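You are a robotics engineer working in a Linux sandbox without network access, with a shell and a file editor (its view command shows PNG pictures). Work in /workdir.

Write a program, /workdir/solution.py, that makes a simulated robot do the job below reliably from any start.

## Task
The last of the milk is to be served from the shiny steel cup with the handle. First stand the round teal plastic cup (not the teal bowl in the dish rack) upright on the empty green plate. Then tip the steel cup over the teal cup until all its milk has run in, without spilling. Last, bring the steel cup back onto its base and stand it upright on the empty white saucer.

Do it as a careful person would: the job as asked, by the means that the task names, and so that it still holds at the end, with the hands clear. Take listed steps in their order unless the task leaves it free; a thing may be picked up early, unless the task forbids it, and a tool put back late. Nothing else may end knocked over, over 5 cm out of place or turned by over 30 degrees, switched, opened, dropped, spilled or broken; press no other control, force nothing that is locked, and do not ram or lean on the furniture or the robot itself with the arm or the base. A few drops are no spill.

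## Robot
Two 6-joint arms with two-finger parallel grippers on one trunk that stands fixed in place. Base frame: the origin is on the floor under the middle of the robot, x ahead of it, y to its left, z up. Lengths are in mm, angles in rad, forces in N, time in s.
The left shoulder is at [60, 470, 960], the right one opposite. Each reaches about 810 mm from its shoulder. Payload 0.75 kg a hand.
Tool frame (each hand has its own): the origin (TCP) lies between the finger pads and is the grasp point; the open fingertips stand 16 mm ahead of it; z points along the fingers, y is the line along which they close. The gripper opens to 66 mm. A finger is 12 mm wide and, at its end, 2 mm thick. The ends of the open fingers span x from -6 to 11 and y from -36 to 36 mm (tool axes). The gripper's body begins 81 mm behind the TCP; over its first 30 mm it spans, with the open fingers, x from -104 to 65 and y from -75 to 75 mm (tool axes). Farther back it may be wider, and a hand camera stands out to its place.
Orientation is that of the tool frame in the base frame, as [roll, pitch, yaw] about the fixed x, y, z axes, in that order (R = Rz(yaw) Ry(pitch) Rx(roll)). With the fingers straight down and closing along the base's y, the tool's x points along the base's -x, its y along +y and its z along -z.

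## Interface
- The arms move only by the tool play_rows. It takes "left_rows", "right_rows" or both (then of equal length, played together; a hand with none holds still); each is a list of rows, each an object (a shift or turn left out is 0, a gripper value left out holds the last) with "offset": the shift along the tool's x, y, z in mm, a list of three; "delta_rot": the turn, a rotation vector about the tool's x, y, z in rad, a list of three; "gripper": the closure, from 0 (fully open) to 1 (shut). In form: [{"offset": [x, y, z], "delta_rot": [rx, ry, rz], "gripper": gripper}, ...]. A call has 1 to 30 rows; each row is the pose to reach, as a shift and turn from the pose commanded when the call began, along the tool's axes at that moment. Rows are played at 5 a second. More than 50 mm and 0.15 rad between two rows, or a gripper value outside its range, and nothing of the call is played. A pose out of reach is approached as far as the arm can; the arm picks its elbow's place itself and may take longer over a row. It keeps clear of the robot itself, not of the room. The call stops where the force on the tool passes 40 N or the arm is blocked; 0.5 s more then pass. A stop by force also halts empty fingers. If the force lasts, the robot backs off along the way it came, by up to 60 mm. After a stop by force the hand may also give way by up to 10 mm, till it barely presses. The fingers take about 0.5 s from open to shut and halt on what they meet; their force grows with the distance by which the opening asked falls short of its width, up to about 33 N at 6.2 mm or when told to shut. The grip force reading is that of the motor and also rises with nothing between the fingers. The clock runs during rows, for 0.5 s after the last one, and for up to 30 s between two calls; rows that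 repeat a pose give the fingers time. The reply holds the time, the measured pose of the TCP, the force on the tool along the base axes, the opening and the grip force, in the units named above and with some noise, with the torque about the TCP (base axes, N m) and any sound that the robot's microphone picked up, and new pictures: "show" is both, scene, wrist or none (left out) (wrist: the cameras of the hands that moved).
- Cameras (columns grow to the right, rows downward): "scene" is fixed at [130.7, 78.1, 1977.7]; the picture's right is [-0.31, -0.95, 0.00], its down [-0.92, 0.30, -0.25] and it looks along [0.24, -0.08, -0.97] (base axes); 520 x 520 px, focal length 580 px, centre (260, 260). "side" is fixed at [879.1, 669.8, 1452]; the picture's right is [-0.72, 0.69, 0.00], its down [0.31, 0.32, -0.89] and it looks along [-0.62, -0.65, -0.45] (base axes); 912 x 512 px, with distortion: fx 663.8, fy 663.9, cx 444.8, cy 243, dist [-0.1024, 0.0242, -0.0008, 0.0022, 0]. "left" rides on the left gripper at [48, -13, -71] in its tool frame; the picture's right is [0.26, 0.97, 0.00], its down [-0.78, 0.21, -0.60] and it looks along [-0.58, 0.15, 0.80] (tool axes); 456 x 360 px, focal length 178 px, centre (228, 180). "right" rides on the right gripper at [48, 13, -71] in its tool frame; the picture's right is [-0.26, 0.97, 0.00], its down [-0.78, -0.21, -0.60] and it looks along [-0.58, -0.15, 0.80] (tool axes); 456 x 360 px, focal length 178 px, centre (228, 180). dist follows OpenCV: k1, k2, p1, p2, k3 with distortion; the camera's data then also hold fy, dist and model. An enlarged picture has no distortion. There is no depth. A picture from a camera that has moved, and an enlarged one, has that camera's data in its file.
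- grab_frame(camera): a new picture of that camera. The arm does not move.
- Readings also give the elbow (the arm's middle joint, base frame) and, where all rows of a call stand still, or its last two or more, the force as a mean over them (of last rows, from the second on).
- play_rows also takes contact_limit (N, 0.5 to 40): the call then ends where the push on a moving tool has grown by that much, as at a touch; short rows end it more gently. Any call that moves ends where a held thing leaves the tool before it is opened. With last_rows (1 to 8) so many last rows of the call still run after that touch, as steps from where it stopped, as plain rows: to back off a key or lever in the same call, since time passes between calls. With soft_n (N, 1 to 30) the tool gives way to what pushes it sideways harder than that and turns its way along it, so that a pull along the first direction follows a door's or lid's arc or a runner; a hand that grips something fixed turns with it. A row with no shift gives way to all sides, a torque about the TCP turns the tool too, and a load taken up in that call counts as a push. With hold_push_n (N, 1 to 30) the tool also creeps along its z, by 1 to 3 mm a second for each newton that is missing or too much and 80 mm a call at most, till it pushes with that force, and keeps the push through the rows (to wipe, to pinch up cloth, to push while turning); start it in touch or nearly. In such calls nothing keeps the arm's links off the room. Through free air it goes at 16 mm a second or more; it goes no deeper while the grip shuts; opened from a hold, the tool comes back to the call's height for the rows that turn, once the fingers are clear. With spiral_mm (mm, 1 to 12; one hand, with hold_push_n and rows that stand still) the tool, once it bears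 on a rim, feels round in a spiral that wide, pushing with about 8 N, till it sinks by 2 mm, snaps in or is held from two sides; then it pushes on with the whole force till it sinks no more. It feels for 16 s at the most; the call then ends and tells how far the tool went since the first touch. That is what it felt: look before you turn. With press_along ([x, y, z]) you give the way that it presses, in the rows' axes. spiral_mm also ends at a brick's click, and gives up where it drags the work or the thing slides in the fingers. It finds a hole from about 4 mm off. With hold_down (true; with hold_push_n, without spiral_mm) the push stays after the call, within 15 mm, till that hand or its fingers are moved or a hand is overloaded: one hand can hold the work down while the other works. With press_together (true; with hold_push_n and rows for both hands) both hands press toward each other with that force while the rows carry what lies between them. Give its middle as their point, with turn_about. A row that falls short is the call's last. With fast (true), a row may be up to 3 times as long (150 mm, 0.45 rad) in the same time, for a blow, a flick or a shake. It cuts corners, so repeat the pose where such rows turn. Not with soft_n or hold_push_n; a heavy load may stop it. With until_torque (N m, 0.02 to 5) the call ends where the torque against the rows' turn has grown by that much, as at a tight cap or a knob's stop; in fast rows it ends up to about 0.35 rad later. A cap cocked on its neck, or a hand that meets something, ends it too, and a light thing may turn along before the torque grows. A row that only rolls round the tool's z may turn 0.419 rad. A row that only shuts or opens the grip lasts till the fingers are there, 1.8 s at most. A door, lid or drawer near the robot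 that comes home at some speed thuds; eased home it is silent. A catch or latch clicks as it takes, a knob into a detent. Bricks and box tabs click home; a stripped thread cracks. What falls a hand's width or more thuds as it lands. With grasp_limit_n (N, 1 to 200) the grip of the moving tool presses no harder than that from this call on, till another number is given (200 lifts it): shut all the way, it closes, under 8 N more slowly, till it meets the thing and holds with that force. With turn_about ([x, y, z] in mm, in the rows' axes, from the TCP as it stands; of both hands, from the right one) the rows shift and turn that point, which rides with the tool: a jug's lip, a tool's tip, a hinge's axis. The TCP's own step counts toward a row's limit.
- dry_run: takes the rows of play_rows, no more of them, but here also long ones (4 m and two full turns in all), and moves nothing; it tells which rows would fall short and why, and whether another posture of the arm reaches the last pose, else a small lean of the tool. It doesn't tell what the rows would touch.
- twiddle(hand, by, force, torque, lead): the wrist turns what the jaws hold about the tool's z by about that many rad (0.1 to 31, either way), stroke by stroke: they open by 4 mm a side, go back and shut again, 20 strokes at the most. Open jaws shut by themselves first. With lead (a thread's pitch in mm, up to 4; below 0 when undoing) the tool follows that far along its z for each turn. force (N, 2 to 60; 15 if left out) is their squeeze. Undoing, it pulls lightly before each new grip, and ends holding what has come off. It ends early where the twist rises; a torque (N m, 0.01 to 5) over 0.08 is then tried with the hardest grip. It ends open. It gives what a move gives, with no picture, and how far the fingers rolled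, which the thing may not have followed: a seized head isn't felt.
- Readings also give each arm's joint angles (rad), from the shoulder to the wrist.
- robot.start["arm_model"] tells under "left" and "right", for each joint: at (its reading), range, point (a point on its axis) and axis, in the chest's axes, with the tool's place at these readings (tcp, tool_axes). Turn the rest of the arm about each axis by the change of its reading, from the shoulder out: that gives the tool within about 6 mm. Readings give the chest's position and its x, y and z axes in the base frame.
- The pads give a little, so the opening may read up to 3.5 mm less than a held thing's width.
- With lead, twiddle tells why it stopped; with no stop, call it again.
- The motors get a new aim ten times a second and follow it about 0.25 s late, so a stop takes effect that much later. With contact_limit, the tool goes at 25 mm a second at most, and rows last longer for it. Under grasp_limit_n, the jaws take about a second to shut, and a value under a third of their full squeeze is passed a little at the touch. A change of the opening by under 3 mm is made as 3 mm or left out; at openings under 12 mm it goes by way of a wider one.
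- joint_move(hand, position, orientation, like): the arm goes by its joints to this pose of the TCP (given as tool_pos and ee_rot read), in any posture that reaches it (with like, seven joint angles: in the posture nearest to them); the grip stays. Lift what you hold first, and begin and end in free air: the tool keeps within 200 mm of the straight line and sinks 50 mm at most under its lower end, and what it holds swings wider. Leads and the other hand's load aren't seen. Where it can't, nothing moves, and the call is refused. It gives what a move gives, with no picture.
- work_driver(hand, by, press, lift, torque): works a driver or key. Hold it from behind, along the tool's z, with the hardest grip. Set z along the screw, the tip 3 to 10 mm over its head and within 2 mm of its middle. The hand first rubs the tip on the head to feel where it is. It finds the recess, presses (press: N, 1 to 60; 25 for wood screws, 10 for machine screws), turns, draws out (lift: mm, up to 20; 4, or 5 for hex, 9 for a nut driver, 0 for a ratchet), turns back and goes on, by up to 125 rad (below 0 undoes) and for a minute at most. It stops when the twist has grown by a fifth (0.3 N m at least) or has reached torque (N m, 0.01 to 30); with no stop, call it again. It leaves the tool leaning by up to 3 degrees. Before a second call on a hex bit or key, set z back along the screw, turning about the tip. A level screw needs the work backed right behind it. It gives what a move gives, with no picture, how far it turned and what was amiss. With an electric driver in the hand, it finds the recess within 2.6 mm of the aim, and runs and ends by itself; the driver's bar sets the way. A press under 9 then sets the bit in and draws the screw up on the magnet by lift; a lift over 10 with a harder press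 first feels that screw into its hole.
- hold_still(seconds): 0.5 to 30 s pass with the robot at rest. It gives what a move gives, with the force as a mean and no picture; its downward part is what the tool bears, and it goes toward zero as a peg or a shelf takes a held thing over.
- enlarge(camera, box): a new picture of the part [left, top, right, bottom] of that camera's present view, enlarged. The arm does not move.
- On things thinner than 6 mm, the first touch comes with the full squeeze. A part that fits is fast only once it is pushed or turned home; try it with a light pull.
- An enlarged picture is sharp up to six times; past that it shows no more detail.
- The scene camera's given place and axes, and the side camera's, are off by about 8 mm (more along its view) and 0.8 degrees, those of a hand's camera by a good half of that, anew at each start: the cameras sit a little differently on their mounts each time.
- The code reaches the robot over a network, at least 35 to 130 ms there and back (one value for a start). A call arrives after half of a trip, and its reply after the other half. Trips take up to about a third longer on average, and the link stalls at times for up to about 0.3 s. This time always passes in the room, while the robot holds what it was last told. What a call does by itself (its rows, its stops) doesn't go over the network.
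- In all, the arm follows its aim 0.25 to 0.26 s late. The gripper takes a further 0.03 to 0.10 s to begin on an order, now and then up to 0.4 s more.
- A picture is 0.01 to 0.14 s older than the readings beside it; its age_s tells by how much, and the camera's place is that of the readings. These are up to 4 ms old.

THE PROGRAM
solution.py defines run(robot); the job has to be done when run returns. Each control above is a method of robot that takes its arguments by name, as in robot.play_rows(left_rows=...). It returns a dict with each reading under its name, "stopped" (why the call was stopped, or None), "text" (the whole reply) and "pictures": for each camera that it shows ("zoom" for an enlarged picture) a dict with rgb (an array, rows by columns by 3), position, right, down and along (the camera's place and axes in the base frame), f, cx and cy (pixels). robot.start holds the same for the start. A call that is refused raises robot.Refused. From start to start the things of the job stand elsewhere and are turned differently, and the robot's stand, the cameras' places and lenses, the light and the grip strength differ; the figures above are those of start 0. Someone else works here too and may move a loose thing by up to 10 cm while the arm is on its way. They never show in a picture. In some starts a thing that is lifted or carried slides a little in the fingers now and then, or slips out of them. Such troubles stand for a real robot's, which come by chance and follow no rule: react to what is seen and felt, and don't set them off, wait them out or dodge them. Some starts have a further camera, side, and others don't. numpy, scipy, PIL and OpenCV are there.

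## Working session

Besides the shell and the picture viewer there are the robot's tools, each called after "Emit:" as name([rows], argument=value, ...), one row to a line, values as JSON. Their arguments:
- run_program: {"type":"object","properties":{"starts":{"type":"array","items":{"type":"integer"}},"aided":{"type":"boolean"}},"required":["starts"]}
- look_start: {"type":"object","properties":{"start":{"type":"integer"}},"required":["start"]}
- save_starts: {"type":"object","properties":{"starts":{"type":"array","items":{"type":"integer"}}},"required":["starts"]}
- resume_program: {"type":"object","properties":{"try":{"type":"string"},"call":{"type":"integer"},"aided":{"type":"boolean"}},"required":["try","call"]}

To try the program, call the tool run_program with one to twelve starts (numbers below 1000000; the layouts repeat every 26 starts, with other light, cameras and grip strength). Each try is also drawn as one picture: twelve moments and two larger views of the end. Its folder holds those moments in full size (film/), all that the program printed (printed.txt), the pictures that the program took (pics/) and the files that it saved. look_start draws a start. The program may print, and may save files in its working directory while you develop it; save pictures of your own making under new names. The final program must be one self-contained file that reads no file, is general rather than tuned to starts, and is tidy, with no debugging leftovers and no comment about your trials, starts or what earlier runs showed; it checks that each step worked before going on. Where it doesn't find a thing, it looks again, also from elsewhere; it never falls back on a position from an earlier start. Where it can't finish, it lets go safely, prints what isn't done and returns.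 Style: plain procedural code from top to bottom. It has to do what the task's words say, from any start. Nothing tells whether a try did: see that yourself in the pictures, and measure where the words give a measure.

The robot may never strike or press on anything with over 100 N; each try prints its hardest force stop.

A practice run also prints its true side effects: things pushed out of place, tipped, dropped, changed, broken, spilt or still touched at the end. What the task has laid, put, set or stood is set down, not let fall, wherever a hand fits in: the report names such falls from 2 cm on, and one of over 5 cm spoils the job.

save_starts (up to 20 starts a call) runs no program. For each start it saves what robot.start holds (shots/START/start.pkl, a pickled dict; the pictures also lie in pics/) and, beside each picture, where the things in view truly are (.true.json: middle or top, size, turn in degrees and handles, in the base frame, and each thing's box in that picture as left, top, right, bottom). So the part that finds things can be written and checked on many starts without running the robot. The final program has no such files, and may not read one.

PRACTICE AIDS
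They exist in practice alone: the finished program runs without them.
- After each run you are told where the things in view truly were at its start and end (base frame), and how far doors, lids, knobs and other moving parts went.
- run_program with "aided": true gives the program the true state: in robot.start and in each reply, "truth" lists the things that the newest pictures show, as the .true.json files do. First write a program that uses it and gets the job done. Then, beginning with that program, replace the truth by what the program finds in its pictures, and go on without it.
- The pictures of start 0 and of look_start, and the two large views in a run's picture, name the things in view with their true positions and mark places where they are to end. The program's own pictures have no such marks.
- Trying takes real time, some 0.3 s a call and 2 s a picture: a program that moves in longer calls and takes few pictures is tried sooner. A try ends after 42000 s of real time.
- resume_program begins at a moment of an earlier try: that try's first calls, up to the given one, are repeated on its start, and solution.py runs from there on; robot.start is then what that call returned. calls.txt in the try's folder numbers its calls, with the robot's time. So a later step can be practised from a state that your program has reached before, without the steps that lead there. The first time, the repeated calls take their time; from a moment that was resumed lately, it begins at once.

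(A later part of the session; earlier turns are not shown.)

```bash
cd /workdir && diff dev/p2_c11.py dev/p2.py; diff dev/p1_c11.py dev/p1.py; diff dev/p3_c11.py dev/p3.py | head -90; cat dev/x/res1.py; cat dev/x/induce.py; cat dev/h3.py
```

```text
285a286,301
> def sight_swung(camera, pot, fingers):
>     """The pose of a pot that may have swung far about the fingers on its handle, or None."""
>     point = fingers - 30 * UP
>     picture = snap(camera, point, 150)
>     shifts, found = shifts_round(point, picture, 70), []
>     for swing in np.radians(range(-90, 31, 10)):
>         for aside in (-0.45, -0.22, 0, 0.22, 0.45):
>             T = pot @ turn(aside * X) @ turn(swing * Y)
>             starts = likely("pot", shift(point - middle("pot", T)) @ T, picture, shifts, 2, False)
>             found += [refine("pot", start, picture, False, 15, 0.15, 0.01) for _, start in starts]
>     found.sort(key=lambda T: quality("pot", T, picture, False))
>     found = [best_near("pot", T, picture, 6, False, 0.15, 0.01) for T in found[-8:]]
>     score, T = max(((quality("pot", T, picture, False), T) for T in found), key=lambda f: f[0])
>     return T @ turn(bearing(at(inv(T), fingers)) * UP) if score > 1.1 * SHAPES["pot"]["sure"] else None
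> 
> 
56c56
< HANDLE_RADIUS = 3.8
---
> HANDLE_RADIUS, HANDLE_CORNER = 3.8, np.array([62.0, 0, 66])
269c269
<     state["held"].update(width=opening_of(hand), aloft=False, sag=0)
---
>     state["held"].update(width=opening_of(hand), aloft=False, sag=0, righted=False)
373c373
<             state["retreat"], state["held"] = None, dict(held, aloft=True, sag=SAG)
---
>             state["retreat"], state["held"] = None, dict(held, aloft=True, sag=SAG, righted=False)
499a500,525
> def right_pot():
>     """A pot that has slid swings about the finger. The free hand's camera sees how far, and the wrist rolls it back.
> 
>     What lean is then left is too little to tip it over when it is stood down, so it counts as upright.
>     """
>     held, thing = state["held"], held_pose()
>     hand, eye = held["hand"], OTHER[held["hand"]]
>     held["righted"], seen, away = True, None, thing[:3, 0]
>     for _ in range(6):
>         tool = tool_pose(hand)
>         fingers = tool[:3, 3] - held["level"] * UP
>         if seen is None:
>             post_watch([held_pose()], fingers - 35 * UP, 3 * away)
>             away = tool_pose(eye)[:3, 2]
>         seen = sight_swung(eye, thing, fingers)
>         if seen is None:
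>             continue
>         seen = inv(tool) @ seen
>         roll = (bearing(tool[2, :3]) - bearing(seen[:3, 2]) + np.pi) % (2 * np.pi) - np.pi
>         if abs(roll) < 0.2:
>             return
>         line(hand, tool @ turn(np.clip(roll, -0.6, 0.6) * UP), 5, 0.04)
>         pot = upright(tool[:3, 3], yaw(tool @ turn(roll * UP) @ seen)) @ shift(-HANDLE_CORNER)
>         held["grasp"] = inv(pot) @ tool_pose(hand)
> 
> 
611,613c637,639
<     if state["held"]:
<         hand = state["held"]["hand"]
<         open_to(hand, 0)
---
>     held = state["held"]
>     if held:
>         open_to(held["hand"], 0)
615c641,643
<             park(OTHER[hand])
---
>             if held["side"] and held["sag"] and held["aloft"] and not held["righted"]:
>                 right_pot()
>             park(OTHER[held["hand"]])

# ======================= resume with a rebuilt state =======================
_WHEN = ()
_run3 = run
def calibrate(hand):
    state['lens'][hand]['position'] = np.array(_LENS[hand])
    if hand == 'right':
        for k, p in (('plate', (345, -194)), ('saucer', (329, 118)), ('cup', (347, -192)), ('pot', (470, 84))): note(k, upright(np.r_[p, 900.], np.radians(-75)))
        state['area'] = [np.array(p, float) for p in ((345, -194), (329, 118), (567, -185), (554, 61))]
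        g = handle_grip(-1); state['held'] = dict(g, hand='right', level=0.0, width=5.0, aloft=True, sag=SAG, righted=False); _T['hand'] = 'right'
def run(robot):
    class R:
        Refused = robot.Refused
        def __getattr__(s, n): return getattr(robot, n)
    r = R(); r.start = dict(robot.hold_still(seconds=0.5)); r.start['pictures'] = {c: robot.grab_frame(camera=c)['pictures'][c] for c in ('left', 'right', 'scene', 'side')}
    _run3(r)
_LENS = {'right': [44.2, 8.8, -69.4], 'left': [39.8, -9.6, -65.4]}

# ======================= practice-only test hook: loosen the grip once full, once empty =======================
_I = {'full': 0, 'empty': 0}
_follow = trace
def trace(hand, tools):
    _follow(hand, tools)
    h = state['held']
    if not (h and h['side'] and h['aloft'] and sys._getframe(1).f_code.co_name == 'carry'): return
    names = [f.name for f in traceback.extract_stack()]
    key = 'full' if 'pour' in names else 'empty' if 'stand_on' in names else None
    if key is None or _I[key] or key not in _WHEN: return
    _I[key] = 1
    seed = int(abs(state['robot'].start['left_tool_pos'][0] * 10 + state['robot'].start['right_tool_pos'][1] * 70)) + (key == 'empty')
    gap, n = _KINDS[seed % len(_KINDS)]
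    play(hand, [{'gripper': 1 - gap / 66}] * n + [{'gripper': 1.0}] * 4)
    _p(f'   !! INDUCED {key} {gap} {n} width {h["width"]} -> {opening_of(hand)}'); _force_peek('induced'); check_hold()
def _force_peek(tag):
    global _PEEK
    old, _PEEK = _PEEK, 1; _peek(tag); _PEEK = old
_rp = right_pot
def right_pot():
    _p('right_pot'); _rp(); _force_peek('righted'); _p('   !! RIGHTED', _ts('pot').split('yaw')[-1], 'believed %.0f' % tilt_of(held_pose()), opening_of(state['held']['hand']))
_lg = let_go
def let_go():
    sag = state['held']['sag']
    if sag: _force_peek('before letgo'); a = _ts('pot').split('yaw')[-1]
    _lg()
    if sag: _force_peek('after letgo'); _p('   !! LETGO', a, '->', _ts('pot').split('yaw')[-1])
_WHEN = ('full', 'empty'); _KINDS = [(21, 4), (16, 4), (21, 3), (13, 5)]
_ss = sight_swung
def sight_swung(camera, pot, fingers):
    keep = {}; global snap
    old = snap
    def snap(*a): keep['p'] = old(*a); return keep['p']
    try: T = _ss(camera, pot, fingers)
    finally: snap = old
    pic = {k: v for k, v in keep['p'].items() if isinstance(k, str)}; pic['mask'] = pic['mask'].astype(np.uint8)
    q = 0 if T is None else quality('pot', T, keep['p'], False)
    _LOG.append(dict(pic=pic, cam=camera, kind='pot', guess=pot, T=T, score=q, tag='swung', truth=_T['truth'], clock=_T['clock'], fingers=fingers))
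    _p(f'   !! SWUNG #{len(_LOG) - 1} {q:.2f}', None if T is None else round(tilt_of(T)), 'true', _ts('pot').split('tilt')[-1])
    return T
_KINDS = [(16, 4), (18, 3), (15, 5), (21, 2)]
_find = find
def find(kind):
    t = _true('pot')
    if t and t['tilt'] > 60 and not state['held']: raise SystemError('pot lies on its side: test over')
    _find(kind)
from off import *
from sheet import sheet
import itertools, glob
np.set_printoptions(precision=0, suppress=True)
def cases():
    out=[]
    for d in ('065_start173','065_start174','065_start179','065_start170','066_start52020'):
        L=load(d); es=[e for e in L if e['tag'] in ('right_pot','<genexpr>') and e['kind']]
        for clock,g in itertools.groupby(es,key=lambda x:x['clock']):
            g=list(g); e=g[6 if d[2]=='6' else 5]; t=[t for t in e['truth'] if t['name']=='milk pot']
            out.append((d[-3:]+' %d'%clock,e,t[0]['tilt']))
    for d in sorted(glob.glob('runs/059*')):
        L=load(d[5:]); es=[e for e in L if e['tag']=='guide' and e['kind']=='pot' and e['args'][0]>60]
        for e in es[:2]: out.append((d[-3:]+' plain',e,round(tilt_of(e['T']))))
    return out
def hanging(picture, thing, tool, level):
    point = tool[:3,3] - (30+level)*UP
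    shifts, found = shifts_round(point, picture, 70), []
    for swing in np.radians(range(-90, 31, 10)):
        for aside in (-0.45, -0.22, 0, 0.22, 0.45):
            T = thing @ turn([aside,0,0]) @ turn(swing*Y)
            for _, T in likely('pot', shift(point - middle('pot', T)) @ T, picture, shifts, 2, False):
                T = refine('pot', T, picture, False, 15, 0.15, 0.01)
                found.append((quality('pot', T, picture, False), T))
    fits=[]
    for _, T in sorted(found, key=lambda f: -f[0])[:8]:
        T = best_near('pot', T, picture, 6, False, 0.15, 0.01)
        fits.append((quality('pot', T, picture, False) * (1 if coloured('pot',T,picture) else 0.7), T))
    return fits+found
if __name__=='__main__':
    ims=[];lab=[]
    for name,e,true in cases():
        state['reading']=e['read']; tool=tool_pose(OTHER[e['cam']]); pic=dict(e['pic']); t=time.time()
        fits=hanging(pic,e['guess'],tool,0); s,T=max(fits,key=lambda f:f[0])
        rival=max([q for q,U in fits if U[:3,2]@T[:3,2]<np.cos(0.5)])
        p=at(inv(T),tool[:3,3])
        ('plain' in name and abs(true-tilt_of(T))<15 and s>0.6) or print(name,f'true {true} got {tilt_of(T):.0f} q {s:.2f} rival {rival:.2f} r {np.hypot(*p[:2]):.0f} h {p[2]:.0f} {time.time()-t:.0f}s', '<<<' if abs(true-tilt_of(T))>15 else '')
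        if 'plain' not in name or abs(true-tilt_of(T))>15: ims.append(overlay(pic,'pot',T,handle=False)); lab.append(name)
    sheet(ims,'view/a.png',w=266,h=210,cols=6,labels=lab)
```

```bash
cd /workdir && sed -n 305,378p dev/p3.py; cat dev/p2.py | sed -n 1,260p
```

```text
def lift(goal):
    """Raises what is held a little at a time, as the arm takes up its weight, and feels that the grip still holds."""
    held = state["held"]
    held["aloft"] = True
    for _ in range(steps(held_pose(), goal, 5 * RISE, 0.1) + 6):
        way = between(held_pose(), goal, RISE, 0.02)
        if len(way) < 4:
            return
        trace(held["hand"], [T @ held["grasp"] for T in way[:5]])
        check_hold()


def carry(goal):
    """Takes what is held to a pose, as low over the counter as the things on it allow."""
    held, start = state["held"], held_pose()
    hand, grasp, level = held["hand"], held["grasp"], held["level"] + held["sag"]
    options = []
    for height in LIFT + np.array([0, 15, 35, 60, 90]):
        first, last = (raised(T, max(COUNTER + level + height - T[2, 3], 0)) for T in (start, goal))
        first = upright(first[:3, 3], yaw(first))
        pace = np.clip(RISE * apart(first, last) / max(last[2, 3] - first[2, 3], 1), RISE, 14)
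        for early in (0.5, 0.8, 0.2):
            midway = upright((first[:3, 3] + last[:3, 3]) / 2, yaw(first)) @ turn(early * rotation(inv(first) @ last))
            way = [first] + between(first, midway, pace, 0.07) + between(midway, last, pace, 0.07)
            joints = np.array([inverse(hand, T @ grasp) for T in way])
            if slack(joints).min() > -0.08 and np.abs(np.diff(joints, axis=0)).max() < 0.6:
                tight = max(22 - min(headroom(T) for T in way[::2]), 0)
                strain = max(overload(hand, held, way[1:] or way), 0) / 3
                options.append((height / 100 + tight + strain + abs(early - 0.5), way))
    way = cheapest(options, 20)[1]
    if way is None:
        raise Trouble(f"there is no clear way for the {NAMES[held['kind']]}")
    lift(way[0])
    way = way[1:] + between(way[-1], goal, 8, 0.05)
    for k in range(0, len(way), 16):
        trace(hand, [T @ grasp for T in way[k:k + 16]])
        check_hold()
    settle(hand, goal @ grasp, 4)


def straight(hand, goal):
    """The joint angles that take the tool straight to a pose."""
    return [inverse(hand, tool) for tool in between(tool_pose(hand), goal, 6, 0.1)]


def back_off():
    """Draws the hand back the way it came, lifts it by the shoulder, and opens it."""
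    (hand, way), state["retreat"] = state["retreat"], None
    out = straight(hand, shift(1.15 * way) @ tool_pose(hand))
    follow(hand, out + [out[-1] - [0, lift, 0, 0, 0, 0] for lift in (0.02, 0.045, 0.07, 0.09)])
    open_to(hand, 66)


def let_go():
    """A finger deep in the handle would jam if opened wide, so it is drawn part way out first, and felt to be free."""
    held = state["held"]
    hand, way = held["hand"], -held_pose()[:3, :3] @ held["way"]
    state["retreat"], state["held"] = (hand, way), None
    if held["side"]:
        start, deep = tool_pose(hand), np.clip((SEATED - opening_of(hand)) / SPREAD + 9, 6, 26)
        for opening, distances in ((17, (4, deep)), (26, (deep + 12, deep + 42))):
            open_to(hand, opening)
            for distance in distances:
                follow(hand, straight(hand, raised(start @ shift(-distance * UP), 2)))
        state["retreat"] = (hand, 0.1 * way)
        open_to(hand, 0)
        if opening_of(hand) > EMPTY:
            state["retreat"], state["held"] = None, dict(held, aloft=True, sag=SAG, righted=False)
            raise Trouble("the steel cup still hangs on the finger")
    else:
        open_to(hand, held["opening"] + 2)
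    back_off()


# ---------------------------------------------------------------- pictures

def project(picture, points):
    d = points - picture["position"]
    depth = np.maximum(d @ picture["along"], 1.0)
    return np.stack([picture["cx"] + picture["f"] * (d @ picture["right"]) / depth,
                     picture["cy"] + picture["f"] * (d @ picture["down"]) / depth], -1)


def pixels_per_mm(picture, point):
    return picture["f"] / max((point - picture["position"]) @ picture["along"], 1.0)


def moved_camera(picture, T):
    axes = {name: T[:3, :3] @ picture[name] for name in ("right", "down", "along")}
    return dict(picture, position=at(T, np.asarray(picture["position"])), **axes)


def lens(camera):
    """The camera's data as it stands now."""
    return state["lens"][camera] if camera == "scene" else moved_camera(state["lens"][camera], tool_pose(camera))


def middle(kind, T):
    return at(T, SHAPES[kind]["outline"][-1][1] / 2 * UP)


def blot(picture, points):
    hull = cv2.convexHull(np.clip(project(picture, points), -9999, 9999).astype(np.int32))
    cv2.fillConvexPoly(picture["mask"], hull, 0)
    cv2.polylines(picture["mask"], [hull], True, 0, int(picture["f"] / 45) % 30 + 1)


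def snap(camera, around, radius=None):
    """A picture, enlarged to that radius round a point if one is given. Its mask is 0 where the robot is in the way."""
    view = lens(camera)
    if radius is None:
        picture = state["robot"].grab_frame(camera=camera)["pictures"][camera]
    else:
        size = np.array(view["rgb"].shape[1::-1])
        ball = np.vstack([circle(np.cos(a), np.sin(a), n=8) for a in (-1.2, -0.6, 0, 0.6, 1.2)])
        uv = project(view, around + radius * ball)
        low, high = np.clip(uv.min(0), 0, size).astype(int), np.clip(uv.max(0), 0, size).astype(int)
        if np.min(high - low) < 20:
            return None
        picture = state["robot"].enlarge(camera=camera, box=low.tolist() + high.tolist())["pictures"]["zoom"]
    picture = dict(picture, position=view["position"], mask=np.ones(picture["rgb"].shape[:2], np.float32))
    for hand in SIDE:
        if hand == camera:
            for s in (-1, 1):
                blot(picture, at(tool_pose(hand), (FINGER + opening_of(hand) / 2 * Y) * [1, s, 1]))
            continue
        for point, r in zip(*balls(hand, tool_pose(hand), opening_of(hand))):
            if 60 < (point - view["position"]) @ view["along"] < (around - view["position"]) @ view["along"] + 20:
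                centre = np.clip(project(picture, point), -9999, 9999).astype(int).tolist()
                size = (r + 18 * (camera == "scene")) * pixels_per_mm(picture, point)
                cv2.circle(picture["mask"], centre, int(size), 0, -1)
    return picture


def sample(image, uv):
    grid = uv.reshape(-1, uv.shape[-2], 2).astype(np.float32)
    values = cv2.remap(image, grid[..., 0], grid[..., 1], cv2.INTER_LINEAR, borderMode=cv2.BORDER_CONSTANT)
    return values.reshape(uv.shape[:-1] + image.shape[2:])


def visible(picture, uv):
    inside = np.all((uv > 3) & (uv < np.array(picture["mask"].shape[::-1]) - 4), axis=-1)
    return inside & (sample(picture["mask"], uv) > 0.5)


def tint(kind, picture, blur):
    if (kind, blur) not in picture:
        mix = np.log(picture["rgb"].astype(np.float32) + 20) @ np.float32(SHAPES[kind]["paint"])
        picture[kind, blur] = cv2.GaussianBlur(mix, (0, 0), blur)
    return picture[kind, blur]


def slopes(kind, picture, scale):
    """The directions in which the picture's tint rises, as vectors of length 1 where an edge is clear."""
    blur = max(0.7, 2 ** (round(2 * np.log2(0.8 * scale)) / 2))
    if (kind, blur, "slopes") not in picture:
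        image = tint(kind, picture, blur)
        g = np.dstack([cv2.Sobel(image, cv2.CV_32F, 1, 0), cv2.Sobel(image, cv2.CV_32F, 0, 1)]) * np.float32(blur / 8)
        g /= np.sqrt((g * g).sum(2, keepdims=True) + np.float32(0.012 ** 2))
        picture[kind, blur, "slopes"] = g * picture["mask"][..., None]
    return picture[kind, blur, "slopes"]


# ---------------------------------------------------------------- fitting a thing's edges to a picture

def pieces(line_3d, line_2d, n, sign):
    s = np.r_[0, np.cumsum(np.linalg.norm(np.diff(line_2d, axis=0), axis=1))]
    points = np.stack([np.interp(np.linspace(0, s[-1], n + 1), s, line_3d[:, i]) for i in range(3)], 1)
    return np.column_stack([points[:-1], points[1:], np.full(n, sign)])


def body_edges(kind, T, picture):
    """A thing's outline and rings as the camera sees them: rows of start, end (in its own axes) and sign."""
    shape, body = SHAPES[kind], skin(kind)
    uv = project(picture, at(T, body))
    order = cv2.convexHull(uv.astype(np.float32), returnPoints=False).ravel()
    order = np.r_[order, order[0]]
    edges = [pieces(body[order], uv[order], 120, shape["sign"])]
    for radius, height, sign in shape["rings"]:
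        steep = unit(at(inv(T), picture["position"]) - height * UP)[2]
        if steep > 0.1:
            ring = circle(radius, height, shape["oval"])[np.r_[0, 71:-1:-1]]
            edges.append(pieces(ring, project(picture, at(T, ring)), min(int(110 * steep), 60), sign))
    return np.vstack(edges)


def handle_edges(T, picture):
    eye, edges = at(inv(T), picture["position"]), []
    radii, heights = np.array(SHAPES["pot"]["outline"]).T
    for a, b in zip(HANDLE[:-1], HANDLE[1:]):
        side = HANDLE_RADIUS * unit(np.cross(b - a, a - eye))
        n = int(np.linalg.norm(np.cross(b - a, unit(a - eye))) / 3) + 1
        for s in (side, -side):
            points = a + s + np.linspace(0.1, 0.9, n + 1)[:, None] * (b - a)
            ray = points[:-1, None] + np.arange(3, 140, 4)[:, None] * unit(eye - a)
            inside = np.hypot(ray[..., 0], ray[..., 1]) < np.interp(ray[..., 2], heights, radii, left=0, right=0)
            edges.append(np.column_stack([points[:-1], points[1:], np.zeros(n)])[~inside.any(1)])
    return np.vstack(edges)


def all_edges(kind, T, picture, handle):
    edges = body_edges(kind, T, picture)
    return np.vstack([edges, handle_edges(T, picture)]) if kind == "pot" and handle else edges


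def laid_out(edges, T, picture):
    """The edges' middles in the room, and their runs and outward normals in the picture."""
    a, b = at(T, edges[:, :3]), at(T, edges[:, 3:6])
    run = project(picture, b) - project(picture, a)
    return (a + b) / 2, run, run[:, ::-1] * [1, -1] / np.maximum(np.linalg.norm(run, axis=1), 1e-6)[:, None]


def agreement(kind, edges, T, picture, shifts=np.zeros((1, 3))):
    """For each shift of the thing and each edge, how well the picture has an edge there: -1 to 1."""
    points, _, normal = laid_out(edges, T, picture)
    g = sample(slopes(kind, picture, pixels_per_mm(picture, T[:3, 3])), project(picture, shifts[:, None] + points))
    inward = -g[..., 0] * normal[:, 0] - g[..., 1] * normal[:, 1]
    across = g[..., 0] * normal[:, 1] - g[..., 1] * normal[:, 0]
    return np.where(edges[:, 6] == 0, inward ** 2 - across ** 2, edges[:, 6] * inward * np.abs(inward))


def quality(kind, T, picture, handle):
    edges = all_edges(kind, T, picture, handle)
    seen = visible(picture, project(picture, laid_out(edges, T, picture)[0]))
    return agreement(kind, edges, T, picture).sum() / max(seen.sum(), 0.55 * len(edges))


def coloured(kind, T, picture):
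    """Whether the picture has the thing's colour just inside its outline."""
    uv = project(picture, at(T, body_edges(kind, T, picture)[:120, :3]))
    uv = uv.mean(0) + SHAPES[kind]["inset"] * (uv - uv.mean(0))
    r, g, b = sample(picture["rgb"], uv)[visible(picture, uv)].T + 10.0
    grey = np.maximum(np.maximum(r, g), b) < 1.4 * np.minimum(np.minimum(r, g), b)
    right = {"cup": (g > 1.35 * r) & (b > 1.35 * r) & (b > 0.85 * g), "plate": (g > 1.15 * r) & (g > 1.15 * b),
             "saucer": grey & (g > 125), "pot": grey}[kind]
    return np.sum(~right) <= 0.45 * len(right)


def likely(kind, T, picture, shifts, count, handle):
    """The few shifts of a pose that fit the picture best, as (score, pose)."""
    score = agreement(kind, all_edges(kind, T, picture, handle)[::2], T, picture, shifts).mean(1)
    found = []
    for _ in range(count):
        i = np.argmax(score)
        found.append((score[i], shift(shifts[i]) @ T))
        score[np.linalg.norm(shifts - shifts[i], axis=1) < 9] = -1
    return found


def edge_offsets(kind, picture, uv, run, normal, sign, reach):
    """How far along its normal the picture's edge lies from each piece, and how strong it is."""
    s = np.arange(-np.ceil(reach) - 1, np.ceil(reach) + 1.1, 0.5)
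    across = uv[:, None] + s[:, None] * normal[:, None]
    profile = sum(sample(tint(kind, picture, 0.7), across + k * run[:, None]) for k in (-0.33, 0, 0.33)) / 3
    usable = visible(picture, across[:, [0, -1]]).all(1)[:, None]
    fall = cv2.blur((profile[:, :-2] - profile[:, 2:]) * usable, (1, 5)) * usable
    g = np.where(sign[:, None] == 0, np.abs(fall), np.maximum(fall * sign[:, None], 0))
    peak = g[:, 1:-1] * ((g[:, 1:-1] >= g[:, :-2]) & (g[:, 1:-1] > g[:, 2:]))
    i, k = np.arange(len(uv)), np.argmax(peak * np.exp(-(s[2:-2] / reach) ** 2), 1)
    left, centre, right = g[i, k], g[i, k + 1], g[i, k + 2]
    return s[k + 2] + 0.25 * np.clip((right - left) / np.maximum(2 * centre - left - right, 1e-6), -1, 1), peak[i, k]


def refine(kind, start, picture, handle, depth, tilt, spin):
    """Draws a pose onto the picture's edges; depth (mm), tilt and spin (rad) say how far it may be off in these."""
    pivot = middle(kind, start)
    scale, ray = pixels_per_mm(picture, pivot), unit(pivot - picture["position"])
    prior = np.zeros((6, 6))
    prior[:3, :3] = np.eye(3) / 30 ** 2 + np.outer(ray, ray) / depth ** 2
    prior[3:, 3:] = start[:3, :3] @ np.diag(1 / np.array([tilt, tilt, spin]) ** 2) @ start[:3, :3].T
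    x, T = np.zeros(6), start
    for reach in np.maximum(scale * np.array([4, 3, 2, 1.5, 1.2, 1.2]), 1.5):
        edges = all_edges(kind, T, picture, handle)
        points, run, normal = laid_out(edges, T, picture)
        uv = project(picture, points)
        offset, strength = edge_offsets(kind, picture, uv, run, normal, edges[:, 6], reach)
        nudges = [X, Y, UP] + [np.cross(axis, points - pivot - x[:3]) for axis in (X, Y, UP)]
        J = np.column_stack([((project(picture, points + 0.001 * d) - uv) * normal).sum(1) / 0.001 for d in nudges])
        dx = np.zeros(6)
        for _ in range(4):
            misfit = (offset - J @ dx) / (0.35 * reach)
            w = strength / (strength + 0.04) / (1 + misfit ** 2) ** 2 / max(scale, 1) ** 2
            dx = np.linalg.solve(J.T @ (w[:, None] * J) + prior, J.T @ (w * offset) - prior @ x)
        x += dx
        T = shift(x[:3]) @ turn_about(pivot, x[3:]) @ start
    return T


def with_handle(T, picture):
    """The pot's pose turned about its axis till the handle fits, or None if no handle stands out."""
    angles, score = np.radians(np.arange(0, 360, 3.0)), []
    for angle in angles:
        turned = T @ turn(angle * UP)
        edges = handle_edges(turned, picture)
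        score.append(agreement("pot", edges, turned, picture).sum() / np.sqrt(len(edges) + 20) if len(edges) else 0)
    best = np.argmax(score)
    rival = np.max(np.array(score)[np.cos(angles - angles[best]) < np.cos(0.5)])
    return T @ turn(angles[best] * UP) if score[best] > max(1.3, 1.2 * rival) else None


def shifts_round(point, picture, reach):
    """A grid of shifts, as fine across the view and along it as the picture can tell apart."""
    view = point - picture["position"]
    grid = np.arange(-reach, reach + 0.1, max(1.6, reach / 25, 1.1 / pixels_per_mm(picture, point)))
    deep = min(reach + 2, 30)
    n = min(round(deep / (0.025 * np.linalg.norm(view))), 5)
    depths = np.arange(-n, n + 1) * deep / max(n, 1)
    return np.stack(np.meshgrid(grid, grid, depths), -1).reshape(-1, 3) @ frame(point, view, picture["down"])[:3, :3].T


def best_near(kind, guess, picture, reach, handle, tilt, spin):
    """Tries shaken starts within reach of a guess, then close round the best so far. Straying counts against a pose."""
    ray, spread = unit(middle(kind, guess) - picture["position"]), np.array([tilt, tilt, spin])
    best, chosen = -np.inf, guess
    for k, shake in enumerate(SHAKES):
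        centre, span, count = (guess, reach, 3) if k < 3 else (chosen, min(reach, 5), 1)
        pivot = middle(kind, centre)
        centre = turn_about(pivot, centre[:3, :3] @ (shake * spread / 2)) @ centre
        for _, T in likely(kind, centre, picture, shifts_round(pivot, picture, span), count, handle):
            for _ in range(2):
                T = refine(kind, T, picture, handle, min(reach, 15), 0.7 * tilt, min(0.6 * spin, 0.2))
                stray = np.r_[rotation(inv(guess) @ T) / spread, (middle(kind, T) - middle(kind, guess)) @ ray / reach]
                score = quality(kind, T, picture, handle) - 0.015 * stray @ stray
                if score > best:
                    best, chosen = score, T
        if k == 2 and best < 0.15:
            break
    return chosen


def fit(kind, guess, picture, reach, turned, tilt):
    """The best pose within reach of a guess and its quality. turned: the guess's turn about its axis can be trusted."""
    T = best_near(kind, guess, picture, reach, turned, tilt, 2.0 if kind == "cup" and not turned else tilt / 2)
```

```bash
cd /workdir && cat dev/p1.py
```

```text
"""Serves the last of the milk.

The teal cup is carried by its rim to the green plate. The steel cup (the "pot") is turned, if need be, till its
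handle is at hand, taken with one finger through the handle, emptied low over the teal cup and stood on the saucer.
Things are found by fitting their outlines to pictures, and the free hand's camera guides the working hand.
After each step, and after anything that goes wrong, the hands are cleared and the next step follows from a new look.
Poses are 4 x 4 matrices in mm and rad. A grasp is the tool's pose in the axes of the thing that it holds.
"""
import cv2
import numpy as np
from scipy.spatial.transform import Rotation

X, Y, UP = np.eye(3)
OTHER = {"left": "right", "right": "left"}
SIDE = {"left": 1, "right": -1}

# The arms: waist, shoulder, elbow, forearm roll, wrist pitch, wrist roll. The wrist is never let come straight.
SHOULDER = {"left": np.array([60.0, 470.0, 960.0]), "right": np.array([60.0, -470.0, 960.0])}
UPPER_ARM, FOREARM, HAND, CRANK = 305.94, 300.0, 200.0, 0.1974
LOWEST = np.array([-1.65, -1.1, 0.52, -2.85, 0.2, -2.9])
HIGHEST = np.array([1.65, 1.15, 2.55, 2.85, 2.05, 2.9])
# The shoulder lifts the pot only while its burden, the mean reach of all the weight that it bears, is under this.
STRENGTH = 460.0
# Balls (x, y, z, radius; tool axes) that enclose the gripper behind its fingers, and one finger's corners.
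GRIPPER = np.array([[0, y, -98, 26] for y in (-52, -26, 0, 26, 52)]
                   + [[-82, 0, -112, 32], [-45, 0, -118, 22], [48, 13, -80, 17], [48, -13, -80, 17],
                      [0, 0, -140, 36], [0, 0, -172, 34], [0, 0, -200, 40]], float)
FINGER = np.array([[8, 0, 16], [-3, 0, 16], [8, 2, 16], [-3, 2, 16], [19, 6, -43], [19, 25, -43],
                   [-28, 25, -56], [-28, 7, -56], [26, 7, -56], [26, 27, -56]], float)

# Heights: the counter, a dish's well over it, a carried thing's foot, and what is added for a thing that hangs askew.
COUNTER, WELL, LIFT, SAG = 900.0, 10.0, 32.0, 30.0
# The most that a carried thing rises in one row, so that it neither jerks nor sloshes.
RISE = 1.6
WORK_AREA = np.array([[270.0, -500.0], [780.0, 450.0]])
# The bearings along which a thing may be moved to a better place.
SLIDES = np.radians(np.arange(80, 281, 25))

# The things. outline: (radius, height) of the wall; rings: (radius, height, sign of the edge); paint: the mix of
# red, green and blue in which the thing stands out; sign: 0 where it may be lighter or darker than what is round it;
# sure: the least quality of a fit; inset: where its colour is checked; size: the radius of a ball that holds it.
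SHAPES = {
    "cup": {"outline": [(23.5, 0), (43.5, 24), (48.8, 51)], "rings": [(46.0, 51, 1)], "oval": 1.026,
            "paint": (-0.7, 0, 0.6), "sign": 1, "sure": 0.6, "inset": 0.92, "size": 58},
    "plate": {"outline": [(60, 9), (90, 21), (89.5, 23)], "rings": [(80.3, 22, 1), (84.4, 23, -1)], "oval": 1.0,
              "paint": (-0.5, 1, -0.5), "sign": 1, "sure": 0.36, "inset": 0.75, "size": 92},
    "saucer": {"outline": [(45, 9), (70, 21), (69.5, 23)], "rings": [(65.2, 22.5, -1), (63.0, 22, 1)], "oval": 1.0,
               "paint": (0.5, 0.5, 0), "sign": 1, "sure": 0.4, "inset": 0.82, "size": 72},
    "pot": {"outline": [(37, 0), (42, 39), (30, 85)], "rings": [(30, 85, 0), (28.3, 85, -1)], "oval": 1.0,
            "paint": (0.33, 0.34, 0.33), "sign": 0, "sure": 0.5, "inset": 0.85, "size": 88},
}
NAMES = {"cup": "teal cup", "plate": "green plate", "saucer": "white saucer", "pot": "steel cup"}
# How far a cup may stand from the middle of its dish.
LEEWAY = {"cup": 30.0, "pot": 18.0}
HANDLE = np.array([[31, 0, 78], [73.8, 0, 71.7], [69.2, 0, 34.5], [39, 0, 22.5]])
HANDLE_RADIUS, HANDLE_CORNER = 3.8, np.array([62.0, 0, 66])
# The fingers' faces spread toward the palm, so the deeper the handle lies between them, the further they shut:
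# the opening on a handle that lies well, its change for each mm of depth, and the opening on nothing.
SEATED, SPREAD, EMPTY = 5.5, 0.17, 0.8
# How the fingers go through the handle: their swing off square, and their pitch, to pour and only to turn the pot.
SWINGS = (-0.36, -0.23, -0.1, 0.03, 0.16)
POURING_PITCH, TURNING_PITCHES = 0.33, (0.36, 0.48, 0.62, 0.85)
# Rim grips: the hand's slant along the wall (degrees); the fingertips' depth, radius and lead; what the grip costs.
RIM_GRIPS = {"cup": [(0, 22, 47, 0, 0), (15, 20, 47, 6, 0.05), (30, 18, 46.5, 11, 0.2), (40, 17, 45.5, 16, 0.4),
                     (50, 16, 44, 23, 0.6), (58, 15, 38.5, 35, 0.8)],
             "pot": [(0, 22, 28, 0, 0), (15, 20, 28, 6, 0.05), (27, 18, 26, 12, 0.25), (36, 15, 25, 16, 0.8),
                     (44, 12, 24, 20, 2.5), (51, 9, 24, 20, 5)]}
# The small turns about its three axes from which a thing's fit is begun.
SHAKES = np.array([[0, 0, 0], [1, 1, 1], [-1, -1, -1], [0, 0, 0], [1, -1, 1], [-1, 1, -1],
                   [-1, -1, 1], [1, 1, -1], [-1, 1, 1], [1, -1, -1], [0, 0, 0]])

# Pouring. Stages: the pot's tilt (degrees), its gap over the cup's rim, and the rows that it takes to get there.
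LIP, LIP_AHEAD = np.array([-29.0, 0, 85]), 6.0
POUR = [(0, 38, 0), (42, 24, 18), (56, 12, 10), (66, 8, 7), (86, 7, 12), (102, 8, 10), (121, 18, 12)]

# What is known of the robot and of the job so far, and the pose in which each thing was last seen.
state = {}
world = {}


class Trouble(Exception):
    """A step did not work out."""


class Stopped(Trouble):
    """A move was cut short."""


# ---------------------------------------------------------------- poses

def unit(v):
    return v / np.linalg.norm(v)


def shift(v):
    T = np.eye(4)
    T[:3, 3] = v
    return T


def turn(v):
    T = np.eye(4)
    T[:3, :3] = cv2.Rodrigues(np.asarray(v, float))[0]
    return T


def turn_about(point, v):
    return shift(point) @ turn(v) @ shift(-point)


def frame(origin, z, y):
    T = shift(origin)
    z = unit(z)
    y = unit(y - z * (y @ z))
    T[:3, :3] = np.column_stack([np.cross(y, z), y, z])
    return T


def inv(T):
    return np.linalg.inv(T)


def at(T, points):
    return points @ T[:3, :3].T + T[:3, 3]


def rotation(T):
    return Rotation.from_matrix(T[:3, :3]).as_rotvec()


def bearing(v):
    return np.arctan2(v[1], v[0])


def compass(angle):
    return np.array([np.cos(angle), np.sin(angle), 0.0])


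def lean(T):
    """The turn that tips the vertical onto the pose's z."""
    axis = np.cross(UP, T[:3, 2])
    return axis * np.arccos(np.clip(T[2, 2], -1, 1)) / max(np.linalg.norm(axis), 1e-9)


def tilt_of(T):
    return np.degrees(np.linalg.norm(lean(T)))


def standing(T):
    """The pose without its turn about its own axis."""
    return shift(T[:3, 3]) @ turn(lean(T))


def yaw(T):
    return bearing((turn(-lean(T)) @ T)[:3, 0])


def upright(origin, angle=0.0):
    return shift(origin) @ turn(angle * UP)


def raised(T, height):
    return shift(height * UP) @ T


def apart(A, B):
    """The distance between two things' feet, along the counter."""
    return np.linalg.norm(A[:2, 3] - B[:2, 3])


def steps(A, B, length, angle):
    """How many steps of that length and angle lead from one pose to the other."""
    far = np.linalg.norm(B[:3, 3] - A[:3, 3]) / length
    return max(1, int(np.ceil(max(far, np.linalg.norm(rotation(inv(A) @ B)) / angle))))


def between(A, B, length, angle):
    n, spin = steps(A, B, length, angle), rotation(inv(A) @ B)
    return [shift((B[:3, 3] - A[:3, 3]) * k / n) @ A @ turn(spin * k / n) for k in range(1, n + 1)]


def pointing(heading, pitch):
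    """The tool's axes with the fingers along that heading, pitched down, and the hand's camera under them."""
    return turn(heading * UP) @ turn((pitch + np.pi / 2) * Y)


# ---------------------------------------------------------------- the arms' geometry

def tool_pose(hand):
    reading = state["reading"]
    T = shift(reading[hand + "_tool_pos"])
    T[:3, :3] = Rotation.from_euler("xyz", reading[hand + "_ee_rot"]).as_matrix()
    return T


def opening_of(hand):
    return state["reading"][hand + "_opening"]


def held_pose():
    held = state["held"]
    return tool_pose(held["hand"]) @ inv(held["grasp"])


def forward(hand, q):
    slope = q[1] + q[2] - np.pi / 2
    elbow = UPPER_ARM * np.array([np.sin(q[1] + CRANK), 0, np.cos(q[1] + CRANK)])
    wrist = upright(SHOULDER[hand], q[0]) @ shift(elbow) @ turn(slope * Y) @ shift(FOREARM * X)
    return wrist @ turn(q[3] * X) @ turn(q[4] * Y) @ turn(q[5] * X) @ shift(HAND * X) @ turn(np.pi / 2 * Y)


def inverse(hand, tool):
    wrist = tool[:3, 3] - HAND * tool[:3, 2] - SHOULDER[hand]
    d = np.clip(np.linalg.norm(wrist), 50, UPPER_ARM + FOREARM - 0.01)
    waist, rise = bearing(wrist), np.arctan2(wrist[2], np.hypot(wrist[0], wrist[1]))
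    shoulder = np.pi / 2 - rise - CRANK - np.arccos((UPPER_ARM ** 2 + d * d - FOREARM ** 2) / (2 * UPPER_ARM * d))
    slope = np.arccos((FOREARM ** 2 + d * d - UPPER_ARM ** 2) / (2 * FOREARM * d)) - rise
    M = turn(-slope * Y) @ turn(-waist * UP) @ tool @ turn(-np.pi / 2 * Y)
    return np.array([waist, shoulder, slope + np.pi / 2 - shoulder, np.arctan2(M[1, 0], -M[2, 0]),
                     np.arccos(np.clip(M[0, 0], -1, 1)), np.arctan2(M[0, 1], M[0, 2])])


def slack(q):
    return np.minimum(q - LOWEST, HIGHEST - q)


def burden(hand, tool, pot):
    q = inverse(hand, tool)
    reaches = (np.array([at(tool, -HAND * UP), tool[:3, 3], pot[:3, 3]]) - SHOULDER[hand]) @ compass(q[0])
    return 0.38 * UPPER_ARM * np.sin(q[1] + CRANK) + reaches @ [0.35, 0.15, 0.12]


def overload(hand, grip, things):
    """By how much the shoulder's burden passes its strength, at the worst of these poses of the held thing."""
    if grip["kind"] == "cup":
        return -np.inf
    return max(burden(hand, T @ grip["grasp"], T) for T in things) - state["strength"]


def balls(hand, tool, opening=24.0):
    """Middles and radii of balls that enclose the fingers, the gripper and the forearm."""
    q = inverse(hand, tool)
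    fingers = [[0, s * (opening / 2 + r / 2), z, r] for s in (-1, 1) for z, r in ((8, 9), (-15, 14), (-45, 24))]
    near = np.vstack([fingers, GRIPPER])
    wrist = tool[:3, 3] - HAND * tool[:3, 2]
    elbow = SHOULDER[hand] + UPPER_ARM * (np.sin(q[1] + CRANK) * compass(q[0]) + np.cos(q[1] + CRANK) * UP)
    arm = wrist + np.linspace(0.2, 1, 5)[:, None] * (elbow - wrist)
    return np.vstack([at(tool, near[:, :3]), arm]), np.r_[near[:, 3], np.full(5, 36.0)]


def circle(radius, height, oval=1.0, n=72):
    a = np.arange(n) * 2 * np.pi / n
    return np.stack([radius * oval * np.cos(a), radius / oval * np.sin(a), np.full(n, float(height))], 1)


def skin(kind, n=72):
    return np.vstack([circle(r, z, SHAPES[kind]["oval"], n) for r, z in SHAPES[kind]["outline"]])


def room(points, radii, skip=()):
    """How far balls stay from the things on the counter, whose places are known only roughly."""
    posts = [(T[:3, 3], SHAPES[kind]["outline"][1][0] + 12, T[2, 3] + SHAPES[kind]["outline"][-1][1])
             for kind, T in world.items() if kind not in skip]
    if "pot" in world and "handle" not in skip:
        posts += [(at(world["pot"], r * X), 9, world["pot"][2, 3] + 83) for r in (40, 55, 70)]
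    least = np.inf
    for middle, radius, top in posts:
        out, over = np.linalg.norm(points[:, :2] - middle[:2], axis=1) - radius, points[:, 2] - top
        gap = np.hypot(np.maximum(out, 0), np.maximum(over, 0)) + np.minimum(np.maximum(out, over), 0)
        least = min(least, np.min(gap - radii))
    return least


def body_room(kind, T):
    """How far the cup or the pot would stay from the other things in this pose."""
    if kind == "cup":
        return room(at(T, skin("cup", 12)), 0, ("cup",))
    return room(at(T, np.vstack([skin("pot", 12), HANDLE])), 0, ("pot", "handle"))


def clearance(hand, tool, skip=(), opening=24.0):
    """How far the arm stays from the counter, the things on it and the other arm."""
    points, radii = balls(hand, tool, opening)
    others, other_radii = balls(OTHER[hand], tool_pose(OTHER[hand]), 66.0)
    arms = np.min(np.linalg.norm(points[:, None] - others, axis=2) - radii[:, None] - other_radii) - 25
    return min(room(points, radii, skip), np.min(points[:, 2] - radii) - COUNTER, arms)


def cost(hand, tools, skip=(), opening=24.0):
    """How awkward these poses are: 0 with room to spare at every joint and all round, infinite where one can't be."""
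    qs = np.array([inverse(hand, tool) for tool in tools])
    spare = slack(qs).min(0)
    if spare.min() < -0.06 or np.abs(np.diff(qs, axis=0)).max(initial=0) > 2.0:
        return np.inf
    free = min(clearance(hand, tool, skip, opening) for tool in tools)
    if free < 5:
        return np.inf
    return np.sum(np.maximum(1 - spare / 0.25, 0) ** 2) + 8 * (spare.min() < 0) + max(1 - free / 25, 0) ** 2


def cheapest(options, limit=np.inf):
    """Of (cost, choice) pairs, the one with the least cost; (infinity, None) if none stays under the limit."""
    return min((o for o in options if o[0] < limit), key=lambda o: o[0], default=(np.inf, None))


# ---------------------------------------------------------------- moving

def play(hand, rows, **options):
    """Plays rows. A stop by force with the shoulder near its limit shows that it is weaker than was thought."""
    reply = state["reading"] = state["robot"].play_rows(**{hand + "_rows": rows}, **options)
    if reply["stopped"]:
        state["drift"][hand] = np.array([0.0, 1, 0, 0, 0, 0])
        if state["held"] and "force" in reply["stopped"] and overload(hand, state["held"], [held_pose()]) > -15:
            state["strength"] -= 10
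        raise Stopped(f"the {hand} arm was stopped: {reply['stopped']}")


def order_for(hand, q):
    """What to ask for so that the joints come to q: each trails by its friction, the shoulder more when reaching."""
    reach = np.linalg.norm(forward(hand, q)[:2, 3] - SHOULDER[hand][:2])
    trail = np.radians([0.12, 0.2 + 0.0013 * reach, 0.36, 0.15, 0.18, 0.18])
    return forward(hand, q + trail * (state["drift"][hand] - [0, 1, 0, 0, 0, 0]))


def follow(hand, path):
    """Moves through a list of joint angles, five a second; each call starts anew from where the arm has got to."""
    path = list(path)
    while path:
        q = inverse(hand, tool_pose(hand))
        first = last = order_for(hand, q)
        rows = []
        while path and len(rows) < 25:
            state["drift"][hand] = np.clip(state["drift"][hand] + (path[0] - q) / 0.002, -1, 1)
            q = path.pop(0)
            for last in between(last, order_for(hand, q), 45, 0.14):
                move = inv(first) @ last
                rows.append({"offset": move[:3, 3].tolist(), "delta_rot": rotation(move).tolist()})
        play(hand, rows[:30])


def trace(hand, tools):
    path = np.array([inverse(hand, tool) for tool in [tool_pose(hand)] + tools])
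    if slack(path[1:]).min() < min(-0.12, slack(path[0]).min() - 0.03) or np.abs(np.diff(path, axis=0)).max() > 1.0:
        raise Trouble(f"the {hand} arm does not reach")
    follow(hand, path[1:])


def line(hand, tool, length=15.0, angle=0.08):
    trace(hand, between(tool_pose(hand), tool, length, angle))


def settle(hand, tool, within=2.5):
    """Takes up what the arm has fallen short by, but does not go on pushing where it makes no headway."""
    for _ in range(4):
        before = tool_pose(hand)
        if steps(before, tool, within, 0.02) == 1:
            return
        line(hand, tool, 5.0)
        if steps(before, tool_pose(hand), 1.0, 0.008) == 1:
            return


def travel(hand, tool):
    """Takes the empty hand through free air by its joints, over the top if the direct way is not clear."""
    start, goal = inverse(hand, tool_pose(hand)), inverse(hand, tool)
    ends = min(clearance(hand, T, opening=66.0) for T in (tool_pose(hand), tool))
    options = []
    for lift in (0.0, 0.12, 0.25, 0.4):
        up = np.array([0, -lift, 0, 0, 0, 0])
        path = [start]
        for q in (start + up, goal + up, goal):
            n = int(np.ceil(np.max(np.abs(q - path[-1]) / [0.06, 0.06, 0.07, 0.14, 0.12, 0.14])))
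            path += list(np.linspace(path[-1], q, n + 1)[1:])
        free = min(clearance(hand, forward(hand, q), opening=66.0) for q in path)
        options.append((lift + max(min(40, ends - 3) - free, 0), path[1:]))
    follow(hand, cheapest(options)[1])


def park(hand):
    """Takes the hand aside, out of the scene camera's way."""
    tool = shift([300, SIDE[hand] * 470, 1160]) @ pointing(0, 1.2)
    if steps(tool_pose(hand), tool, 60, 0.5) > 1:
        travel(hand, tool)


def open_to(hand, opening, **options):
    play(hand, [{"gripper": 1 - opening / 66}] * 2, **options)
```

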